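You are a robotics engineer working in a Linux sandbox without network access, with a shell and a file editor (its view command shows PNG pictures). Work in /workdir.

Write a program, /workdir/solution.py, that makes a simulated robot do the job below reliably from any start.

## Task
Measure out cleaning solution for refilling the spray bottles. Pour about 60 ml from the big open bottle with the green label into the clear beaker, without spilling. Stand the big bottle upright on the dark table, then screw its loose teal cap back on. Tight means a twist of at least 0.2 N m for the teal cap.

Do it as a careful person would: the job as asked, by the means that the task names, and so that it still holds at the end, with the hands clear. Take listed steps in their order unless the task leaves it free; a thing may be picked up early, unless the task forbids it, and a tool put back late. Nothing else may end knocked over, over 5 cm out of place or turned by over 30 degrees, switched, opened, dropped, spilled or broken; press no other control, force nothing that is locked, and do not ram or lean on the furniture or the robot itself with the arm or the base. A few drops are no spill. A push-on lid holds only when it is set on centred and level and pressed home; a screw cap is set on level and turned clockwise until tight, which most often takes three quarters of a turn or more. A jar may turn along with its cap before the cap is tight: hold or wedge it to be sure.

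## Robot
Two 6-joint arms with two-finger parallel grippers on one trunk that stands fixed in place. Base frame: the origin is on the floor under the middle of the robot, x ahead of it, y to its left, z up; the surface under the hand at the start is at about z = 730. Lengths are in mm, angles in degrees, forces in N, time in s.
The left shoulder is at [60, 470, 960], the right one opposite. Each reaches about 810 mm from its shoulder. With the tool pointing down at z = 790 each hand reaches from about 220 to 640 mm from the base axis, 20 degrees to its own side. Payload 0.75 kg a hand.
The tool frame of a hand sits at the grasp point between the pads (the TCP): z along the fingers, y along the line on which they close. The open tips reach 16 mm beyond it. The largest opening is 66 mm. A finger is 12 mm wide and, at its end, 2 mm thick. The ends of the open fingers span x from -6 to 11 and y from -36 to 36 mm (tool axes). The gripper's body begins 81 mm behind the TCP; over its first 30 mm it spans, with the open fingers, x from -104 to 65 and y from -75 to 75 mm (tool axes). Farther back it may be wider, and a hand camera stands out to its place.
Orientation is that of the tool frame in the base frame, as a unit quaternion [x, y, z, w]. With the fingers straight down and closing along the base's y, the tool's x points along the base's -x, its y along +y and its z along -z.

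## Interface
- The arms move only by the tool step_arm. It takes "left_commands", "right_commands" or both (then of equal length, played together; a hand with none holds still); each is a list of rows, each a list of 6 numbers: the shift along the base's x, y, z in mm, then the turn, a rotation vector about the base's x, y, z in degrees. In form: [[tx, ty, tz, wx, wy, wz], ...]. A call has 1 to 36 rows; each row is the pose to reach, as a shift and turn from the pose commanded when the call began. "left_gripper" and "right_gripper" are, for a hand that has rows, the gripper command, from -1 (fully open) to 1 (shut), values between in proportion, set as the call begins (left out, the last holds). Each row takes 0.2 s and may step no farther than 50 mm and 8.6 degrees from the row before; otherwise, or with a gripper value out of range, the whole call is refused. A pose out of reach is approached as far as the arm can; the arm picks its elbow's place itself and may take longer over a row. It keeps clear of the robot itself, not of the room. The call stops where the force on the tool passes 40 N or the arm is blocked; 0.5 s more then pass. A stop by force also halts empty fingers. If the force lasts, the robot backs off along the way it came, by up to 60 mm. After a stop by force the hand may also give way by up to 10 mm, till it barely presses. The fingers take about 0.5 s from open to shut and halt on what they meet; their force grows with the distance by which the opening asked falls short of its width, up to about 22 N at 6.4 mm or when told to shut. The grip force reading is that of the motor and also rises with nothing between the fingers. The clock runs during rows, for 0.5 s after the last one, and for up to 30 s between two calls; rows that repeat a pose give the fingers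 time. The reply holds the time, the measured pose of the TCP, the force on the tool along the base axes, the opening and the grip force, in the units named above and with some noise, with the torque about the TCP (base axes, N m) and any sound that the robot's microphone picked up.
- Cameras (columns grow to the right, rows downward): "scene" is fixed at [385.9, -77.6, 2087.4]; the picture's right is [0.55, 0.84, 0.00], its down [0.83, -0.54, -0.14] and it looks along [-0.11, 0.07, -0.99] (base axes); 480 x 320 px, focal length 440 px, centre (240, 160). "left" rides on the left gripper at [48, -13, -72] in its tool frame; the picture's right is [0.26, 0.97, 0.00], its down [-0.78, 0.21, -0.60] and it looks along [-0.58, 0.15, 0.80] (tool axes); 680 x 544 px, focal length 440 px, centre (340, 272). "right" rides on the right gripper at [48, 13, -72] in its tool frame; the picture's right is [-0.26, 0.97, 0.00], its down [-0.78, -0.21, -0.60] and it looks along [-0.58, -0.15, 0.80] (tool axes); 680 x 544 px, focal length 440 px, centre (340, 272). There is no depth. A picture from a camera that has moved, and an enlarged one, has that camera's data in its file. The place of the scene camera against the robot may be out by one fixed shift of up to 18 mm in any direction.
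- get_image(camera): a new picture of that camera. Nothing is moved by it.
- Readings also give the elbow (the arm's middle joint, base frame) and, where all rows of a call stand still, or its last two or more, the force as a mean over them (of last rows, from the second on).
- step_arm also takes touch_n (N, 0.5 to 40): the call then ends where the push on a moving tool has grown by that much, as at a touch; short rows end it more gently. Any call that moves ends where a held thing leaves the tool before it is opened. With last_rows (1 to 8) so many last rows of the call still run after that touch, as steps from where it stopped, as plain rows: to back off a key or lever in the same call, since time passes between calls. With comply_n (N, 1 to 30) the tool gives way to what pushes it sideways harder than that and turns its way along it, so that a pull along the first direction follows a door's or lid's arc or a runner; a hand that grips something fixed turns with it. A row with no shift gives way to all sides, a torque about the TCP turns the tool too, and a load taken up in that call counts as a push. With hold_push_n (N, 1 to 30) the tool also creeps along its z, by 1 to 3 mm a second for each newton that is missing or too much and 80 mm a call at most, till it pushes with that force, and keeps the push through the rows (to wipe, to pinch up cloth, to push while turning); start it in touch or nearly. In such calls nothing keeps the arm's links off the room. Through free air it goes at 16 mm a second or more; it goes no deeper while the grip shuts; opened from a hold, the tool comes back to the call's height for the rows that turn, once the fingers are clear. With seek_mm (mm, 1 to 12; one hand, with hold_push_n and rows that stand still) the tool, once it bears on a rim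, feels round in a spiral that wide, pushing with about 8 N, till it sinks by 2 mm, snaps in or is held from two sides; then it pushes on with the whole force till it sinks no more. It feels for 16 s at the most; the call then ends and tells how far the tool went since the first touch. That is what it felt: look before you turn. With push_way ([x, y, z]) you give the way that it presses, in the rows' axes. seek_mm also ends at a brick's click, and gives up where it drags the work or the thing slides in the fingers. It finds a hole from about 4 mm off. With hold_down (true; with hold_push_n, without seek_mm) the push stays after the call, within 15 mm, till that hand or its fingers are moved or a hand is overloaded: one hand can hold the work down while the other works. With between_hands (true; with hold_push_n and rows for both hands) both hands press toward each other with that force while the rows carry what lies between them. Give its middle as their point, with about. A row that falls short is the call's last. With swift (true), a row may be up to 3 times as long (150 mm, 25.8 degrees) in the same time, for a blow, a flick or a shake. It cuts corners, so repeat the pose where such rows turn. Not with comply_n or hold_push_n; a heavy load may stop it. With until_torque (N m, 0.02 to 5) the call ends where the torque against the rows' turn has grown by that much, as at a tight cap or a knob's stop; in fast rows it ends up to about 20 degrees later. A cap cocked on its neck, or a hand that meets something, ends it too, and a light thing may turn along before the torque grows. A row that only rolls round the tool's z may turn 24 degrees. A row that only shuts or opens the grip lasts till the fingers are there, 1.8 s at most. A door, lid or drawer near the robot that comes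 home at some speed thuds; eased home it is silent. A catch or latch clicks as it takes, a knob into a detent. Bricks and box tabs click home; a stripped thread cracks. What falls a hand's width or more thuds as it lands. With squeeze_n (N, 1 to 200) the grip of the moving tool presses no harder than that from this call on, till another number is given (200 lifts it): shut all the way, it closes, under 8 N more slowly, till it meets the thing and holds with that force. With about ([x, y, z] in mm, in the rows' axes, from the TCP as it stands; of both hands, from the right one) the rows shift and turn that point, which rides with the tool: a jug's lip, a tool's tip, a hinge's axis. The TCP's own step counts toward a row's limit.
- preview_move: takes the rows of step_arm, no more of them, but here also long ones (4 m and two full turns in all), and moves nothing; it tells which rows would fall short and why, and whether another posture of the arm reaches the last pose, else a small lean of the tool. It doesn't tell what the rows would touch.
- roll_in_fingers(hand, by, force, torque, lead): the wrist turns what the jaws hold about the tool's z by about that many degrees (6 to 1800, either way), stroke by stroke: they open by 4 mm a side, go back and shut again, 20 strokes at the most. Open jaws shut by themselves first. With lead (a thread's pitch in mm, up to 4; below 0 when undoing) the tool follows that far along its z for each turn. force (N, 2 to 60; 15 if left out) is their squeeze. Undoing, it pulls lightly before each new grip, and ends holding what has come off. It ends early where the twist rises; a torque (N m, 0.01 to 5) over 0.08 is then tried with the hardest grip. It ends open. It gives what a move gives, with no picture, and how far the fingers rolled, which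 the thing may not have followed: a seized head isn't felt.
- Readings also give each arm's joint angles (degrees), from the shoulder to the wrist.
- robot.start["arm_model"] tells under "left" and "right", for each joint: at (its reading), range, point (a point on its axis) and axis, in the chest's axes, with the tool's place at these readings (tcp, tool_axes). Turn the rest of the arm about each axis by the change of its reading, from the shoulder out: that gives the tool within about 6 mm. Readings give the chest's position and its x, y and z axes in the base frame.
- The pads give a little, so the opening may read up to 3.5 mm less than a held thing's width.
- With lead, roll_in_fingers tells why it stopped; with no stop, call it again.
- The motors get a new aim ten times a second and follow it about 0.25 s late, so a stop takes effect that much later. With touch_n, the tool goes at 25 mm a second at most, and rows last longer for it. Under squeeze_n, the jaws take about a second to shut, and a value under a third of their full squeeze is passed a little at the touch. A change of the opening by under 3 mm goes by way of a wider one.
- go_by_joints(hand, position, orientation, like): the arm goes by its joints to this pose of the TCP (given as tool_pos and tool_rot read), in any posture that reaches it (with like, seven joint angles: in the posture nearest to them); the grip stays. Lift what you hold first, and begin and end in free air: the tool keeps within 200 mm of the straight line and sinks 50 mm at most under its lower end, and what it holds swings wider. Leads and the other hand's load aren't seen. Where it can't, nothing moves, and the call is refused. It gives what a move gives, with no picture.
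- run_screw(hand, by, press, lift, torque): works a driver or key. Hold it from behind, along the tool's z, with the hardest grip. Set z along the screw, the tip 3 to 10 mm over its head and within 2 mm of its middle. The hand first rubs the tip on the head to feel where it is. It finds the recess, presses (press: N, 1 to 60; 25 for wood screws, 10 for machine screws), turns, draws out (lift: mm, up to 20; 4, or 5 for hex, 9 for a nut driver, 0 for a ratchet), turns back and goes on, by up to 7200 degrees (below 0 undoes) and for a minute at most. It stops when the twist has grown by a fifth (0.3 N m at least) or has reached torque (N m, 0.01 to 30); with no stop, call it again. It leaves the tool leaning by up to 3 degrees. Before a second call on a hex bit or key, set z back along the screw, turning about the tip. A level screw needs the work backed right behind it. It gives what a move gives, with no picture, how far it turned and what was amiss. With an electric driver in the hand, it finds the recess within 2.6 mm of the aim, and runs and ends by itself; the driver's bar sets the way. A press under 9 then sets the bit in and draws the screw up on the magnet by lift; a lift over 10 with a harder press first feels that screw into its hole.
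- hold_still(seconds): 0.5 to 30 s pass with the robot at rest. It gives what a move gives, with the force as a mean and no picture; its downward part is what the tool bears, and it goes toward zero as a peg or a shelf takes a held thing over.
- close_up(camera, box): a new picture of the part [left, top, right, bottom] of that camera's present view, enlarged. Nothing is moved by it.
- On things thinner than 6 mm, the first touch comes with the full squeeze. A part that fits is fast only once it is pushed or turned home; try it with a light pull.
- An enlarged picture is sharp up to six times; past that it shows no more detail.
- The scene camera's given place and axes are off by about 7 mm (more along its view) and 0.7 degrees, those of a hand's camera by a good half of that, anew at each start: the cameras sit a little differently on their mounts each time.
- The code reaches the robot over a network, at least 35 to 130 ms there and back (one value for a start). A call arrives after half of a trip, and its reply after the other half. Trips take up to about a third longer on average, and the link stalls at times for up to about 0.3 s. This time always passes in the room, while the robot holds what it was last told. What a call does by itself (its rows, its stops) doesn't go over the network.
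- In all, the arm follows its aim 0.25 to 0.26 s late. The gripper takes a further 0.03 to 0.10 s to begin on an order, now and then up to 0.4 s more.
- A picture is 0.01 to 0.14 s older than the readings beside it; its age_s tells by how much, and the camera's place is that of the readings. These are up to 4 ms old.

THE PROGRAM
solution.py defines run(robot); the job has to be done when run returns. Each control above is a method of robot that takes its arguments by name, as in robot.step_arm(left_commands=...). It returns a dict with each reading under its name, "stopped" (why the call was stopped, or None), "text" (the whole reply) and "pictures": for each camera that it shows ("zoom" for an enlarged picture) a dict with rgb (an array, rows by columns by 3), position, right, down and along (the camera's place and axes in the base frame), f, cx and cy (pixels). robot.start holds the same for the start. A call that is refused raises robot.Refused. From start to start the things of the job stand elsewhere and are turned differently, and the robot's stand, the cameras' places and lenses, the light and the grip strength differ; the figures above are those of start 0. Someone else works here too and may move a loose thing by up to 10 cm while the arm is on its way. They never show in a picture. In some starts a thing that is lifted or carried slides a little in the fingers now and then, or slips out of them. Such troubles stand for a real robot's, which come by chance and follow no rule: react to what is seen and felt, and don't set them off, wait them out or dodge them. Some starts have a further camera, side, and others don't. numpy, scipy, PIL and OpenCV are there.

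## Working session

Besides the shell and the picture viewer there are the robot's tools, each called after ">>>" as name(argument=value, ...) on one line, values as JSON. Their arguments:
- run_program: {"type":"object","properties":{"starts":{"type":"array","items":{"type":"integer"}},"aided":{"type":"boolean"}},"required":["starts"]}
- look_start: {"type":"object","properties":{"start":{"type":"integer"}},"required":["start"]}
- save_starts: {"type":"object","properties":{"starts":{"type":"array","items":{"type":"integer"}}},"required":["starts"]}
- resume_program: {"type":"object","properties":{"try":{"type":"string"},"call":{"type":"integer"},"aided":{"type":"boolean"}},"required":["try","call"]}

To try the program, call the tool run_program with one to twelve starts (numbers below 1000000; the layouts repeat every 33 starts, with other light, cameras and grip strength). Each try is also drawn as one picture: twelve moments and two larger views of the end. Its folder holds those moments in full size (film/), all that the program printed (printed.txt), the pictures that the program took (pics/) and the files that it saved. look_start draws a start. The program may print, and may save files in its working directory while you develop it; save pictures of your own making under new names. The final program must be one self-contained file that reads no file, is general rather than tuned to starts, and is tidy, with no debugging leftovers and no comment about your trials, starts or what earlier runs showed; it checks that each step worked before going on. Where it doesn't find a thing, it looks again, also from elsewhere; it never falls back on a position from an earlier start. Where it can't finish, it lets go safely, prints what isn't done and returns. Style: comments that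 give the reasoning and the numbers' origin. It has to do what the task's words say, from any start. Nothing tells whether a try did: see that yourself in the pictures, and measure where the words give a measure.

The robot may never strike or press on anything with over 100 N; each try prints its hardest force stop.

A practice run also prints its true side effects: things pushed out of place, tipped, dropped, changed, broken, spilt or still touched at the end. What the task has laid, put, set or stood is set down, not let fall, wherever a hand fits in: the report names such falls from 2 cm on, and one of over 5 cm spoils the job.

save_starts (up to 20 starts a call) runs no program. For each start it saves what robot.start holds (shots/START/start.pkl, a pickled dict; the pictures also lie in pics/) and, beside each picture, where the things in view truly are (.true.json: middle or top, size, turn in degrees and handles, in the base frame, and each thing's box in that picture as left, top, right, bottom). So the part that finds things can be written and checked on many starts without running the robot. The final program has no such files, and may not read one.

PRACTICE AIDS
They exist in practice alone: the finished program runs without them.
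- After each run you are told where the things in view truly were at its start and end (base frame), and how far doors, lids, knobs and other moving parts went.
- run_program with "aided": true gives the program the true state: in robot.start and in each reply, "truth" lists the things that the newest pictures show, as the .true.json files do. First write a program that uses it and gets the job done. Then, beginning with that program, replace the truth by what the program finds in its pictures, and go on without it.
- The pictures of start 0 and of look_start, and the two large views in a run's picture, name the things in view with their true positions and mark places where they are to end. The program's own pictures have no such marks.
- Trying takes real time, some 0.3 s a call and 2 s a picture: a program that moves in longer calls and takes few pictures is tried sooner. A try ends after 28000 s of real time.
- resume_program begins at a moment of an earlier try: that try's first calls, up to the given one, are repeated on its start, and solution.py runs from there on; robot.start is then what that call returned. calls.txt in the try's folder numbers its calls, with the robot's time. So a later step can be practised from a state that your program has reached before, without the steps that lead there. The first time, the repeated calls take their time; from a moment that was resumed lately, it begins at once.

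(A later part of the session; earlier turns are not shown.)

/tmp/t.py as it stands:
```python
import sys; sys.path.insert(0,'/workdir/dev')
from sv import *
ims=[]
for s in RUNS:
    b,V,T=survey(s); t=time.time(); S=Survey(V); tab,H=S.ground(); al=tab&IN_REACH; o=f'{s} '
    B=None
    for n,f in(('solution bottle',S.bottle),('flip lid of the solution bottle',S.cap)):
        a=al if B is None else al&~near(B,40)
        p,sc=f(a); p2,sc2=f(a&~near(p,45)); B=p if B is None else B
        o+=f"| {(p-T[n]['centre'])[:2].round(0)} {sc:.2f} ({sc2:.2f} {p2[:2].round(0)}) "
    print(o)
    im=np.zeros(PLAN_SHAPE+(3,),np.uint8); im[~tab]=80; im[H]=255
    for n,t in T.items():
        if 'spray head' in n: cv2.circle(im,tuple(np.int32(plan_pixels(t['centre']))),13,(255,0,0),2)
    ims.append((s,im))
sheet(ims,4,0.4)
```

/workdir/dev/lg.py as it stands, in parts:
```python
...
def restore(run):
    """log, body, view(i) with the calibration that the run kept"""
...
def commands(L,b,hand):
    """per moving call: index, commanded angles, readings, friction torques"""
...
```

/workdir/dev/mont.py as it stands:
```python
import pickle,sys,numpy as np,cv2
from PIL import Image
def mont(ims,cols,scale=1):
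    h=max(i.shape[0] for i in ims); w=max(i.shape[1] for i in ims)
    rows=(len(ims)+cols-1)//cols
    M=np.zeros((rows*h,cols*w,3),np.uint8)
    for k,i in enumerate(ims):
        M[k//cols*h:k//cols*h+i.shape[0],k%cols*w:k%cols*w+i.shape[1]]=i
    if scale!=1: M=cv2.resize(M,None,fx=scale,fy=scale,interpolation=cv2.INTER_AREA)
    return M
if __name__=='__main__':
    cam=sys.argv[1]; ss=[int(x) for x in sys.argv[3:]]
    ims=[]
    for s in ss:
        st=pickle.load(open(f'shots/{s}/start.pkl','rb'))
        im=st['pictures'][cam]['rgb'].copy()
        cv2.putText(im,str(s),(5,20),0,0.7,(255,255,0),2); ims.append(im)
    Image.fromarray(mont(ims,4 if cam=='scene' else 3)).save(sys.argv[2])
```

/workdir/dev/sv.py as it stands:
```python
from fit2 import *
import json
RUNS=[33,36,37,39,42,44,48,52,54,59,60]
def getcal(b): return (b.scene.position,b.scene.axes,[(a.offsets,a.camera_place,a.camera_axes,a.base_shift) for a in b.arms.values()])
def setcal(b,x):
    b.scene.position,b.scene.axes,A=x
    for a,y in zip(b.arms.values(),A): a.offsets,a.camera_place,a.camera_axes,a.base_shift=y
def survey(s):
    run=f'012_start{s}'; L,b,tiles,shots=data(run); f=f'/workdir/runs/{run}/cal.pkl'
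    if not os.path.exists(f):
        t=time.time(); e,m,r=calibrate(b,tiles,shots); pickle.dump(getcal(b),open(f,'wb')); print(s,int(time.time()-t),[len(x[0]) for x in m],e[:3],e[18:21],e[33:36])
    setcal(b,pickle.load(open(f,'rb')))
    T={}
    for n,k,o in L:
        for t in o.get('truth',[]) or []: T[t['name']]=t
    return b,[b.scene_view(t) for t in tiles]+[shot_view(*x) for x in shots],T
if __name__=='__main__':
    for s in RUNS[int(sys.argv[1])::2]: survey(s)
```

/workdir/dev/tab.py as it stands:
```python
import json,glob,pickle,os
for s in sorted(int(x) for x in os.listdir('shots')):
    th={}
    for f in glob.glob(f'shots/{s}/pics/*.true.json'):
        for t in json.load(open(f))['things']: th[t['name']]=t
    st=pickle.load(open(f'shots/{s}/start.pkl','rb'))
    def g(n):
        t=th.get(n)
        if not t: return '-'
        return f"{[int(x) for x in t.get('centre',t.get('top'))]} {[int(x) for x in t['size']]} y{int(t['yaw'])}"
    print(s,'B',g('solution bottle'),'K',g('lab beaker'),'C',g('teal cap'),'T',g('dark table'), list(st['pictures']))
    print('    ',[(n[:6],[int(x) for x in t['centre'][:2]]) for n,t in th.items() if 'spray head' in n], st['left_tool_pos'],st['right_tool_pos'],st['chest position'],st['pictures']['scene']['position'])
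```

```bash
cd /workdir && python3 dev/tab.py | cut -c1-330 | head -66; cat dev/t.py
```

```text
0 B [382, -232, 808] [64, 64, 156] y160 K [397, 159, 777] [75, 71, 95] y18 C [275, -200, 740] [26, 26, 20] y180 T [700, 92, 730] [860, 1200] y180 ['scene', 'right', 'left']
     [('white ', [388, -355]), ('pink s', [458, -381]), ('purple', [515, -373])] [353.2, 26.7, 1028.2] [275.2, -223.5, 1161.4] [0.1, 0.0, 959.9] [ 385.9  -77.6 2087.4]
1 B [444, -92, 808] [64, 64, 156] y36 K [514, 50, 777] [75, 71, 95] y-165 C [313, -200, 740] [26, 26, 20] y180 T [750, 92, 730] [860, 1200] y180 ['scene', 'right', 'left']
     [('white ', [426, -355]), ('pink s', [496, -381]), ('purple', [553, -373])] [334.7, 115.4, 1031.0] [319.5, -152.6, 1031.6] [0.1, 0.1, 959.9] [ 451.6    0.  1706.2]
2 B [459, -59, 808] [64, 64, 156] y-94 K [373, 141, 777] [75, 71, 95] y-17 C - T [700, 92, 730] [860, 1200] y-180 ['scene', 'right', 'left']
     [('white ', [375, -355]), ('pink s', [445, -381]), ('purple', [502, -373])] [264.4, 120.7, 1079.4] [319.3, -153.0, 1031.9] [-0.0, -0.0, 960.1] [ 489.8  -25.  1669. ]
3 B [577, 126, 808] [64, 64, 156] y64 K [518, 255, 777] [75, 71, 95] y2 C [400, -20, 740] [26, 26, 20] y180 T [650, 92, 730] [860, 1200] y180 ['scene', 'right', 'left']
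     [('white ', [512, -174]), ('pink s', [583, -201])] [295.8, 195.5, 1122.9] [289.2, -24.1, 1062.2] [-0.1, -0.1, 959.8] [ 503.2  104.3 1691.2]
4 B [254, -112, 808] [64, 64, 156] y-69 K [422, -11, 777] [75, 71, 95] y109 C - T [650, 92, 730] [860, 1200] y180 ['scene', 'right', 'left']
     [('white ', [381, -355]), ('pink s', [451, -381]), ('purple', [508, -373])] [349.7, 55.3, 1028.9] [307.3, -284.7, 1158.1] [0.1, 0.1, 960.1] [ 355.7 -128.1 1700.6]
5 B [455, -46, 808] [64, 64, 156] y141 K [488, 111, 777] [75, 71, 95] y78 C [400, -274, 740] [26, 26, 20] y180 T [650, 92, 730] [860, 1200] y180 ['scene', 'right', 'left']
     [] [271.4, 102.3, 1069.4] [263.3, -121.5, 1093.6] [0.0, 0.0, 960.0] [ 510.7 -118.1 1702.7]
6 B [347, -70, 808] [64, 64, 156] y-16 K [378, 91, 777] [75, 71, 95] y-175 C - T [650, 92, 730] [860, 1200] y-180 ['scene', 'right', 'left']
     [('white ', [336, -355]), ('pink s', [406, -381]), ('purple', [463, -373])] [327.3, 135.4, 1030.5] [307.5, -175.2, 1068.2] [-0.2, 0.1, 960.2] [ 370.    -6.2 1693. ]
7 B [390, -83, 808] [64, 64, 156] y-25 K [543, 34, 777] [75, 71, 95] y166 C [318, -200, 740] [26, 26, 20] y180 T [650, 92, 730] [860, 1200] y180 ['scene', 'right', 'left']
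     [('white ', [431, -355]), ('pink s', [501, -381]), ('purple', [558, -373])] [284.2, 56.8, 1073.2] [301.3, -186.8, 1117.3] [0.1, -0.0, 960.0] [ 442.   -70.4 1722.6]
8 B [540, -95, 808] [64, 64, 156] y31 K [523, 115, 777] [75, 71, 95] y165 C [400, -76, 740] [26, 26, 20] y-180 T [650, 92, 730] [860, 1200] y-180 ['scene', 'right', 'left']
     [('white ', [512, -231]), ('pink s', [583, -258]), ('purple', [639, -249])] [271.8, 100.4, 1075.0] [305.8, -179.4, 1094.7] [0.0, 0.0, 960.0] [ 460.3  -24.7 1698.1]
9 B [566, -197, 808] [64, 64, 156] y135 K [506, 14, 777] [75, 71, 95] y-178 C [400, -271, 740] [26, 26, 20] y-180 T [650, 92, 730] [860, 1200] y-180 ['scene', 'right', 'left']
     [('white ', [512, -426]), ('pink s', [583, -453]), ('purple', [639, -444])] [350.2, 53.1, 1028.9] [358.7, -291.3, 1070.6] [-0.1, 0.0, 959.9] [ 555.8 -112.3 2008.5]
10 B [301, -118, 808] [64, 64, 156] y40 K [339, 33, 777] [75, 71, 95] y6 C [360, -200, 740] [26, 26, 20] y180 T [650, 92, 730] [860, 1200] y180 ['scene', 'right', 'left']
     [('white ', [472, -355]), ('pink s', [542, -381]), ('purple', [599, -373])] [348.9, 61.6, 1029.6] [314.4, -276.4, 1115.0] [0.1, -0.0, 959.9] [ 249.2 -140.6 1676.5]
11 B [592, -135, 808] [64, 64, 156] y70 K [546, 159, 777] [75, 71, 95] y143 C [450, -259, 740] [26, 26, 20] y180 T [700, 92, 730] [860, 1200] y180 ['scene', 'right', 'left']
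     [('white ', [562, -414])] [280.2, 76.1, 1092.2] [318.9, -153.9, 1066.2] [0.1, -0.0, 959.9] [ 461.6 -135.1 2076.8]
12 B [527, -10, 808] [64, 64, 156] y-158 K [414, 119, 777] [75, 71, 95] y-52 C [400, -153, 740] [26, 26, 20] y-180 T [650, 92, 730] [860, 1200] y-180 ['scene', 'right', 'left']
     [('white ', [512, -308]), ('pink s', [583, -334]), ('purple', [639, -325])] [309.1, 173.9, 1111.6] [329.7, -128.9, 1030.6] [0.1, 0.1, 960.0] [ 507.4  -57.1 1652.5]
13 B [577, -213, 808] [64, 64, 156] y-92 K [607, 66, 777] [75, 71, 95] y129 C [480, -200, 740] [26, 26, 20] y-180 T [600, 92, 730] [860, 1200] y-180 ['scene', 'right', 'left']
     [('white ', [592, -355])] [338.4, 103.2, 1030.5] [304.1, -181.3, 1078.5] [0.0, 0.0, 959.9] [ 506.6 -224.9 1698.4]
14 B [450, 129, 808] [64, 64, 156] y-92 K [339, 216, 777] [75, 71, 95] y116 C [400, -52, 740] [26, 26, 20] y180 T [650, 42, 730] [860, 1200] y180 ['scene', 'right', 'left']
     [('blue s', [520, 400]), ('white ', [512, -207]), ('green ', [630, 420]), ('pink s', [583, -234])] [362.2, 315.4, 1108.4] [290.0, -5.5, 1029.4] [-0.0, -0.1, 960.1] [ 426.8  144.3 1654. ]
15 B [412, 37, 808] [64, 64, 156] y-17 K [301, 321, 777] [75, 71, 95] y95 C [332, -21, 740] [26, 26, 20] y-135 T [430, 489, 730] [860, 1200] y-135 ['scene', 'right', 'left']
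     [('white ', [521, -52]), ('pink s', [589, -20]), ('purple', [624, 26])] [284.9, 210.8, 1127.5] [287.2, -41.9, 1082.4] [0.1, -0.1, 960.3] [ 504.1  120.9 1685.3]
16 B [403, -159, 808] [64, 64, 156] y-113 K [447, 21, 777] [75, 71, 95] y-29 C - T [600, 92, 730] [860, 1200] y-180 ['scene', 'right', 'left']
     [('white ', [462, -409]), ('pink s', [533, -435]), ('purple', [589, -426])] [346.7, 72.5, 1029.7] [410.8, -316.3, 1031.5] [-0.0, -0.0, 959.9] [ 319.3 -168.  1708.2]
17 B [469, -26, 808] [64, 64, 156] y107 K [578, 117, 777] [75, 71, 95] y62 C [366, -200, 740] [26, 26, 20] y180 T [650, 92, 730] [860, 1200] y180 ['scene', 'right', 'left']
     [('white ', [479, -355])] [265.0, 119.2, 1068.9] [274.1, -93.9, 1096.2] [0.1, 0.0, 960.0] [ 498.9  -16.4 1740.4]
18 B [571, -141, 808] [64, 64, 156] y-95 K [582, 3, 777] [75, 71, 95] y63 C [400, -263, 740] [26, 26, 20] y180 T [650, 92, 730] [860, 1200] y180 ['scene', 'right', 'left']
     [('white ', [512, -418])] [282.4, 67.2, 1094.8] [291.3, -202.3, 1128.9] [-0.0, -0.0, 960.0] [ 573.7  -83.7 1698.4]
19 B [409, -52, 808] [64, 64, 156] y8 K [585, -48, 777] [75, 71, 95] y-93 C [419, -200, 740] [26, 26, 20] y-180 T [700, 92, 730] [860, 1200] y-180 ['scene', 'right', 'left', 'side']
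     [('white ', [532, -355])] [349.8, 53.2, 1028.7] [309.9, -171.4, 1105.1] [-0.1, -0.0, 960.0] [ 542.5  -38.5 1667. ]
20 B [575, -174, 808] [64, 64, 156] y-95 K [449, 28, 777] [75, 71, 95] y43 C [400, -266, 740] [26, 26, 20] y-180 T [650, 92, 730] [860, 1200] y-180 ['scene', 'right', 'left', 'side']
     [('white ', [512, -421]), ('pink s', [583, -448]), ('purple', [639, -439])] [341.8, 93.4, 1029.8] [360.3, -299.0, 1064.7] [0.1, -0.1, 959.9] [ 554.8 -164.5 1675.1]
21 B [405, -54, 808] [64, 64, 156] y-172 K [293, 114, 777] [75, 71, 95] y-128 C [274, -200, 740] [26, 26, 20] y-180 T [650, 92, 730] [860, 1200] y-180 ['scene', 'right', 'left']
     [('white ', [387, -355]), ('blue s', [520, 450])] [328.1, 134.3, 1030.8] [270.3, -105.4, 1073.1] [-0.1, -0.0, 960.0] [ 479.2 -121.5 1625.6]
22 B [358, -26, 808] [64, 64, 156] y-93 K [527, 71, 777] [75, 71, 95] y7 C [391, -200, 740] [26, 26, 20] y180 T [600, 92, 730] [860, 1200] y180 ['scene', 'right', 'left']
     [('white ', [504, -355])] [339.4, 100.0, 1030.2] [262.2, -123.4, 1097.8] [-0.1, 0.1, 960.0] [ 362.9   35.9 1712.2]
23 B [450, -38, 808] [64, 64, 156] y50 K [592, 31, 777] [75, 71, 95] y-114 C [439, -200, 740] [26, 26, 20] y-180 T [650, 92, 730] [860, 1200] y-180 ['scene', 'right', 'left']
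     [('white ', [551, -355])] [266.9, 114.1, 1080.2] [323.3, -145.0, 1065.6] [-0.1, 0.0, 960.1] [ 491.3 -115.2 1692.2]
24 B [447, -220, 808] [64, 64, 156] y-177 K [468, 8, 777] [75, 71, 95] y70 C [400, -302, 740] [26, 26, 20] y180 T [650, 92, 730] [860, 1200] y180 ['scene', 'right', 'left']
     [] [354.3, 17.5, 1029.0] [320.9, -268.6, 1121.4] [0.1, -0.0, 960.0] [ 503.8 -204.  1658.5]
25 B [509, 19, 808] [64, 64, 156] y-78 K [634, 112, 777] [75, 71, 95] y113 C [515, -200, 740] [26, 26, 20] y180 T [650, 92, 730] [860, 1200] y180 ['scene', 'right', 'left', 'side']
     [('blue s', [520, 450])] [317.7, 157.7, 1061.5] [272.5, -98.9, 1076.1] [-0.0, -0.0, 959.9] [ 567.1  230.6 1668. ]
26 B [395, -209, 808] [64, 64, 156] y-74 K [393, 13, 777] [75, 71, 95] y-36 C - T [650, 42, 730] [860, 1200] y180 ['scene', 'right', 'left']
     [('white ', [512, -525]), ('pink s', [583, -552]), ('purple', [639, -543])] [289.9, 9.8, 1029.3] [395.0, -424.8, 1122.4] [0.0, 0.0, 959.9] [ 475.9 -164.6 1713.3]
27 B [587, -115, 808] [64, 64, 156] y149 K [562, 10, 777] [75, 71, 95] y95 C [577, -200, 740] [26, 26, 20] y180 T [650, 92, 730] [860, 1200] y180 ['scene', 'right', 'left']
     [] [346.6, 72.9, 1030.0] [332.8, -253.9, 1079.1] [0.2, 0.2, 960.2] [ 654.4  -94.8 1632.3]
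28 B [425, -22, 808] [64, 64, 156] y-86 K [365, 99, 777] [75, 71, 95] y-166 C [350, -154, 740] [26, 26, 20] y180 T [600, 92, 730] [860, 1200] y180 ['scene', 'right', 'left']
     [('white ', [462, -309])] [267.6, 112.1, 1074.5] [272.7, -99.6, 1093.6] [-0.1, -0.0, 960.0] [ 506.7  -16.9 1611.5]
29 B [537, -95, 808] [64, 64, 156] y22 K [405, 205, 777] [75, 71, 95] y-36 C [317, -200, 740] [26, 26, 20] y180 T [750, 92, 730] [860, 1200] y-180 ['scene', 'right', 'left']
     [('white ', [430, -355]), ('pink s', [500, -381]), ('purple', [556, -373])] [322.7, 146.3, 1031.3] [325.3, -139.7, 1030.9] [-0.0, -0.2, 960.0] [ 517.6  -80.3 2072.1]
30 B [506, 74, 808] [64, 64, 156] y-153 K [601, 307, 777] [75, 71, 95] y126 C [450, -83, 740] [26, 26, 20] y180 T [700, 92, 730] [860, 1200] y180 ['scene', 'right', 'left']
     [('white ', [562, -238]), ('blue s', [570, 450]), ('pink s', [633, -265])] [371.7, 240.2, 1071.2] [353.1, -33.0, 1029.1] [-0.0, -0.1, 960.0] [ 420.9  -22.6 2112.4]
31 B [474, -189, 808] [64, 64, 156] y105 K [422, 87, 777] [75, 71, 95] y-4 C [308, -200, 740] [26, 26, 20] y180 T [650, 92, 730] [860, 1200] y180 ['scene', 'right', 'left']
     [('white ', [421, -355]), ('pink s', [491, -381])] [285.9, 49.0, 1063.9] [278.3, -218.6, 1153.1] [0.1, 0.2, 960.0] [ 528.8 -155.1 1639.4]
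32 B [367, -119, 808] [64, 64, 156] y155 K [543, 74, 777] [75, 71, 95] y83 C [328, -250, 740] [26, 26, 20] y-180 T [700, 42, 730] [860, 1200] y-180 ['scene', 'right', 'left', 'side']
     [('white ', [440, -405]), ('pink s', [510, -431]), ('purple', [567, -423])] [349.8, 55.1, 1028.7] [411.2, -331.8, 1072.3] [0.0, -0.1, 959.8] [   9.8 -306.4 2055.8]
from lg import *
from core import *
from scipy.optimize import minimize
L,b,view=restore('015_start22')
def nm(f,x,step,n=3):
    for it in range(n):
        r=minimize(f,x,method='Nelder-Mead',options=dict(initial_simplex=np.vstack([x,x+np.eye(len(x))*step]),maxfev=900)); x=r.x
    print(x,r.fun); return x
def al(v,f,p,n): e=sample(f,v.project(p)); return np.mean((e[:,0]*(n[:,0]**2-n[:,1]**2)+e[:,1]*2*n[:,0]*n[:,1])*~sample(v.hidden.view(np.uint8),v.project(p)).astype(bool))
C=np.array([394.4,-198,730]); I=(7,11,27,34); V=[view(i) for i in I]
P=[fit_outline([v],CAP,C,(6,6,6) if i<20 else (4,4,0)) for i,v in zip(I,V)]; print(P); P=[p for p,s in P]
F=[blur(edge_field(v,CAP),2.0 if i<20 else 1) for i,v in zip(I,V)]
mk=lambda x: Shape('c',[(x[0],0),(13,x[1]),(x[2],x[3]),(x[4],x[5])])
x=nm(lambda x:-np.mean([al(v,f,*mk(x).outline(v,p+x[6+3*k:9+3*k],np.eye(3),200)) for k,(v,f,p) in enumerate(zip(V,F,P))]),np.r_[12.9,14,10.2,23,8.5,24.5,np.zeros(12)],0.4,5)
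ims=[(i,cv2.resize(draw(v,mk(x),p+x[6+3*k:9+3*k]),(450,360))) for k,(i,v,p) in enumerate(zip(I,V,P)) if i<20]
# neck
I=(80,93,106); V=[view(i) for i in I]
for v in V: v.hidden|=widen(teal(log_colours(v)),6)
mk=lambda x: Shape('n',[(x[0],x[1]),(x[2],x[3]),(10.7,155.5)])
x=np.r_[11.8,142,11.6,152,np.zeros(6)]
P=[fit_outline([v],BOTTLE,np.array([361,-27,730.]),(5,5,0)) for v in V]; print(P)
F=[blur(edge_field(v,NECK),1.5) for v in V]
P=[fit_outline([v],mk(x),p,(3,3,0)) for v,(p,s) in zip(V,P)]; print(P); P=[p for p,s in P]
x=nm(lambda x:-np.mean([al(v,f,*mk(x).outline(v,p+np.r_[x[4+2*k:6+2*k],0],np.eye(3),200)) for k,(v,f,p) in enumerate(zip(V,F,P))]),x,0.3)
ims+=[(i,cv2.resize(draw(v,BOTTLE,p,im=draw(v,mk(x),p+np.r_[x[4+2*k:6+2*k],0]),col=(0,0,255)),(450,360))) for k,(i,v,p) in enumerate(zip(I,V,P))]
sheet(ims,3,1.2)
```

View /workdir/start0/pics/000_scene.png

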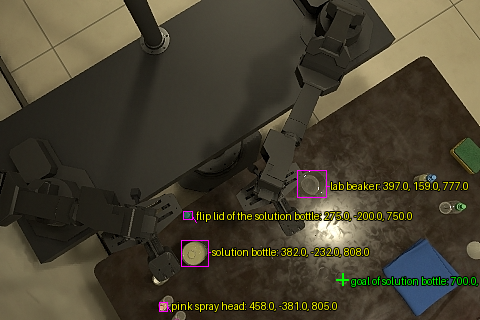

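```bash
cd /workdir && cat > dev/t.py <<'EOF'
from lg import *
from core import *
L,b,view=restore('015_start22')
C=commands(L,b,'right')
J=[0,1,3,4,5,6]
pq=None
for i,c,q,tau,t in C:
    if pq is not None and i>14 and (i<45 or i>72): print(i,'dq',(q-pq)[J],'lead',(c-q)[J],'dc',(c-pc)[J])
    pq,pc=q,c
EOF
python3 dev/t.py | cut -c1-200
```

```text
15 dq [-0.05 -0.17  0.54 -0.09 -0.55  0.2 ] lead [-0.18 -2.29  0.27 -0.07 -0.27  0.08] dc [-0.25 -2.16  0.42 -0.16 -0.41  0.13]
16 dq [-0.19 -0.22 -0.03 -0.09  0.41 -0.19] lead [-0.11 -2.18 -0.64 -0.05 -0.14 -0.14] dc [-0.11 -0.12 -0.93 -0.07  0.53 -0.4 ]
17 dq [ 0.07 -0.05 -0.04  0.36 -0.5   0.2 ] lead [ 0.17 -0.14 -0.7   0.09 -0.04 -0.01] dc [ 0.34  1.99 -0.1   0.5  -0.4   0.33]
18 dq [ 0.05  0.2  -0.04 -0.16  0.04 -0.1 ] lead [ 0.12 -0.18 -0.72 -0.23  0.15 -0.13] dc [ 0.01  0.16 -0.06 -0.47  0.23 -0.22]
19 dq [-0.04 -0.02 -0.03 -0.14  0.29 -0.22] lead [-0.11 -2.19 -0.71 -0.27  0.05  0.1 ] dc [-0.27 -2.04 -0.02 -0.18  0.19  0.01]
21 dq [ 0.06  3.87  0.38 -0.01 -4.    0.21] lead [ 0.32 -0.26  0.22 -0.3  -0.27  0.22] dc [ 0.49  5.81  1.31 -0.04 -4.32  0.33]
22 dq [ 0.36 -0.05  0.   -0.24 -0.21  0.53] lead [ 0.11 -2.28 -0.76 -0.06 -0.3  -0.07] dc [ 0.15 -2.07 -0.98  0.   -0.24  0.23]
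23 dq [-0.04 -0.02 -0.17 -0.05  0.01 -0.13] lead [-0.28 -2.28 -0.64  0.34 -0.35 -0.29] dc [-0.43 -0.03 -0.05  0.35 -0.03 -0.34]
24 dq [-0.29 -0.14  0.28  0.51 -0.39 -0.3 ] lead [-0.16 -2.15  0.06  0.08 -0.01 -0.15] dc [-0.17 -0.01  0.98  0.26 -0.04 -0.16]
25 dq [ 0.04  0.14 -0.07 -0.18  0.05  0.11] lead [ 0.19 -0.26 -0.74 -0.14  0.28 -0.05] dc [ 0.39  2.03 -0.86 -0.4   0.34  0.22]
26 dq [ 0.14  0.01 -0.04 -0.14  0.13 -0.02] lead [ 0.12 -0.27 -0.79 -0.07  0.44 -0.  ] dc [ 0.08 -0.   -0.1  -0.08  0.29  0.02]
28 dq [ 0.01  2.55  0.01  0.02 -2.29 -0.08] lead [ 0.04 -0.22  0.09 -0.03 -0.26  0.1 ] dc [-0.08  2.6   0.89  0.07 -2.99  0.03]
29 dq [ 0.    0.19 -0.02 -0.01 -0.34  0.18] lead [-0.25 -0.36  0.15  0.14 -0.16 -0.08] dc [-0.28  0.04  0.03  0.16 -0.24  0.  ]
30 dq [-0.19 -0.06  0.11  0.31  0.41 -0.4 ] lead [-0.15 -2.37  0.09 -0.12  0.13  0.17] dc [-0.09 -2.07  0.05  0.06  0.7  -0.15]
31 dq [ 0.13 -0.17 -0.02 -0.48 -0.52  0.51] lead [ 0.09 -2.28 -0.82  0.11  0.05 -0.02] dc [ 0.37 -0.08 -0.94 -0.25 -0.6   0.32]
32 dq [-0.04 -0.02 -0.07  0.09  0.03 -0.2 ] lead [-0.14 -0.26 -0.78  0.25  0.31 -0.01] dc [-0.27  2.01 -0.03  0.23  0.29 -0.19]
33 dq [-0.14  0.04  0.06  0.37  0.16 -0.01] lead [ 0.01 -0.19  0.07  0.02  0.33  0.01] dc [0.01 0.11 0.91 0.14 0.18 0.01]
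35 dq [ 0.08  1.59 -0.56 -0.29 -0.86  0.08] lead [ 0.21 -0.34 -0.37  0.09 -0.33 -0.01] dc [ 0.28  1.45 -1.   -0.23 -1.52  0.07]
36 dq [ 0.08  0.01 -0.04 -0.08 -0.32  0.21] lead [ 0.13 -0.35 -0.33  0.17 -0.01 -0.22] dc [0. 0. 0. 0. 0. 0.]
38 dq [ 0.22 -5.55  0.41  0.06  5.32  0.01] lead [-0.   -2.12 -0.01  0.25  0.32 -0.19] dc [ 0.08 -7.32  0.73  0.14  5.64  0.03]
40 dq [ -0.11 -15.64 -14.24   0.24  30.37  -0.4 ] lead [-0.03 -1.98 -1.15  0.08  0.56  0.04] dc [ -0.13 -15.51 -15.39   0.07  30.61  -0.16]
73 dq [  0.01   0.5   -0.94   0.01   0.75 -65.71] lead [ 0.06 -0.46 -0.83  0.03  0.06 -0.27] dc [ -0.    -0.     0.     0.01  -0.   -66.09]
74 dq [ 0.01  0.74 -1.63  0.01  0.04  0.01] lead [ 0.23 -0.45 -0.89 -0.07  0.02  0.27] dc [ 0.17  0.76 -1.69 -0.1   0.    0.54]
75 dq [ 0.33 -0.06  0.06 -0.31 -0.02  0.3 ] lead [ 0.05 -2.3  -0.06  0.12 -0.02  0.12] dc [ 0.15 -1.91  0.88 -0.12 -0.06  0.15]
76 dq [-0.13 -0.08  0.81  0.02 -0.02 -0.11] lead [-0.27 -2.65 -0.04  0.3  -0.03 -0.14] dc [-0.46 -0.43  0.83  0.19 -0.02 -0.37]
77 dq [-0.06 -0.07 -0.01  0.17 -0.01 -0.01] lead [-0.26 -2.94 -0.01  0.3  -0.02 -0.17] dc [-0.04 -0.35  0.03  0.18 -0.01 -0.04]
78 dq [-0.09 -0.41  0.03  0.22  0.12 -0.06] lead [-0.16 -2.81 -0.01  0.09 -0.14 -0.15] dc [ 0.01 -0.28  0.03  0.    0.   -0.03]
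79 dq [ 0.06 -0.02  0.58 -0.19 -0.31  0.01] lead [ 0.09 -0.3  -0.58  0.1   0.16  0.14] dc [ 0.31  2.48  0.01 -0.18 -0.01  0.29]
82 dq [ 0.01  0.25  4.03  0.06 -4.04 -0.02] lead [ 0.12 -0.46  0.26  0.02 -0.44  0.18] dc [ 0.04  0.09  4.88 -0.02 -4.64  0.02]
83 dq [ 0.   -0.15  0.48  0.01 -0.64  0.01] lead [ 0.12 -2.82  0.05  0.02 -0.39  0.17] dc [-0.   -2.51  0.26  0.   -0.59 -0.  ]
84 dq [-0.   -0.02 -0.42 -0.07  0.5  -0.01] lead [ 0.15 -2.82 -0.48  0.   -0.07  0.22] dc [ 0.03 -0.02 -0.95 -0.09  0.82  0.04]
85 dq [ 0.04 -0.04  0.01 -0.01 -0.23  0.01] lead [ 0.14 -2.77  0.24  0.   -0.61  0.26] dc [ 0.03  0.01  0.73 -0.01 -0.77  0.04]
86 dq [ 0.07 -0.    0.49 -0.12 -0.6   0.1 ] lead [ 0.06 -0.41 -0.04  0.12 -0.23  0.2 ] dc [-0.01  2.36  0.2  -0.   -0.22  0.04]
87 dq [-0.07  0.08  0.02  0.13  0.04 -0.09] lead [-0.27 -0.44 -0.78  0.29  0.27 -0.12] dc [-0.4   0.05 -0.72  0.3   0.54 -0.4 ]
90 dq [-0.18  0.19 -0.2   0.29  0.29 89.08] lead [-0.08 -0.63 -0.59 -0.01 -0.01  0.3 ] dc [ 0.    0.01 -0.01 -0.01  0.01 89.5 ]
91 dq [-0.26 -1.18 -3.2  -0.28  4.1  -0.09] lead [-0.16 -2.76 -0.87  0.02  0.26 -0.17] dc [-0.34 -3.31 -3.48 -0.25  4.37 -0.56]
92 dq [ 0.13  0.08 -0.17  0.16  0.15 -0.12] lead [ 0.12 -0.45 -0.78  0.15  0.09 -0.11] dc [ 0.41  2.38 -0.07  0.29 -0.02 -0.06]
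95 dq [ 0.05  0.09  4.59  0.02 -4.8   0.  ] lead [ 0.04 -0.51  0.1  -0.13 -0.34 -0.06] dc [-0.02  0.03  5.47 -0.26 -5.24  0.06]
96 dq [-0.02  0.02  0.06 -0.19 -0.05  0.12] lead [-0.21 -2.84  0.26 -0.09 -0.4   0.13] dc [-0.28 -2.31  0.21 -0.15 -0.11  0.31]
99 dq [-0.13 -0.28  0.41 -0.2  -0.49 90.59] lead [-0.08 -2.55 -0.17  0.11  0.11  0.03] dc [-0.    0.01 -0.02  0.    0.02 90.49]
100 dq [ 0.26 -1.06 -2.7   0.3   4.11  0.49] lead [ 0.26 -2.57 -1.2   0.06  0.47  0.03] dc [ 0.61 -1.08 -3.73  0.24  4.46  0.49]
101 dq [ 0.16  0.19 -1.05 -0.12  0.71 -0.1 ] lead [ 0.25 -0.44 -0.69 -0.06  0.02 -0.1 ] dc [ 0.14  2.32 -0.54 -0.24  0.26 -0.24]
102 dq [ 0.08  0.34  0.16  0.   -0.4  -0.2 ] lead [ 0.16 -0.71  0.2   0.08 -0.23  0.11] dc [-0.01  0.07  1.05  0.14 -0.66  0.01]
103 dq [-0.26 -0.03  0.33  0.1  -0.16 -0.  ] lead [-0.05 -2.82  0.21 -0.   -0.11  0.24] dc [-0.47 -2.13  0.34  0.02 -0.04  0.13]
104 dq [ 0.25 -0.17  0.08 -0.2  -0.04  0.21] lead [ 0.16 -2.89  0.14  0.06  0.17  0.24] dc [ 0.47 -0.24  0.01 -0.14  0.25  0.21]
105 dq [-0.01 -0.34 -0.04  0.03  0.29  0.21] lead [-0.14 -2.63 -0.71  0.15  0.03  0.03] dc [-0.31 -0.08 -0.9   0.12  0.15  0.  ]
108 dq [-0.08  0.12  4.61  0.08 -4.72 -0.32] lead [-0.15 -0.44  0.13  0.15 -0.21  0.01] dc [-0.09  2.3   5.45  0.09 -4.96 -0.34]
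109 dq [-0.01  0.31 -0.17  0.09 -0.47  0.32] lead [-0.15 -0.48 -0.67  0.07  0.16  0.03] dc [-0.01  0.27 -0.97  0.01 -0.1   0.34]
110 dq [-0.06 -0.16  0.62  0.02  0.21 -0.01] lead [-0.09 -2.5  -0.4  -0.04  0.33 -0.19] dc [ 0.   -2.18  0.89 -0.09  0.37 -0.23]
111 dq [ 0.14 -0.01 -0.14 -0.11  0.27 -0.1 ] lead [ 0.07 -0.35 -1.05 -0.03  0.22 -0.28] dc [ 0.31  2.14 -0.79 -0.1   0.16 -0.2 ]
112 dq [-0.    0.04 -0.15  0.01  0.01 -0.  ] lead [-0.22 -0.27 -1.28 -0.03  0.04 -0.38] dc [-0.3   0.13 -0.38  0.01 -0.16 -0.1 ]
113 dq [-0.09  0.25 -0.71 -0.03  0.03 -0.09] lead [-0.22 -0.43 -0.81 -0.   -0.1  -0.38] dc [-0.08  0.09 -0.24 -0.   -0.12 -0.1 ]
116 dq [-0.37  0.6   4.4   0.02 -5.4  -0.72] lead [-0.14 -0.17 -0.12  0.01 -0.06  0.04] dc [-0.29  0.86  5.09  0.03 -5.36 -0.3 ]
117 dq [ 0.01  0.41  0.28 -0.   -0.03  0.53] lead [ 0.14 -0.32 -0.13  0.02  0.31 -0.08] dc [0.29 0.26 0.27 0.01 0.34 0.42]
118 dq [-0.06 -0.06  0.02  0.09  0.14 -0.3 ] lead [ 0.28 -2.6  -0.16 -0.05  0.23  0.11] dc [ 0.07 -2.34 -0.01  0.02  0.06 -0.12]
119 dq [ 0.18 -0.1  -0.04  0.02  0.07  0.2 ] lead [ 0.23 -2.6  -0.61 -0.13 -0.21  0.11] dc [ 0.13 -0.09 -0.49 -0.05 -0.37  0.19]
120 dq [-0.15 -0.09 -0.   -0.03 -0.31 -0.09] lead [-0.03 -2.5  -0.6  -0.2  -0.05  0.19] dc [-0.41  0.    0.01 -0.1  -0.15 -0.01]
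121 dq [ 0.14  0.01 -0.05 -0.29  0.03  0.18] lead [ 0.2  -0.24 -0.54  0.02  0.35  0.01] dc [ 0.37  2.27  0.01 -0.07  0.44  0.  ]
```

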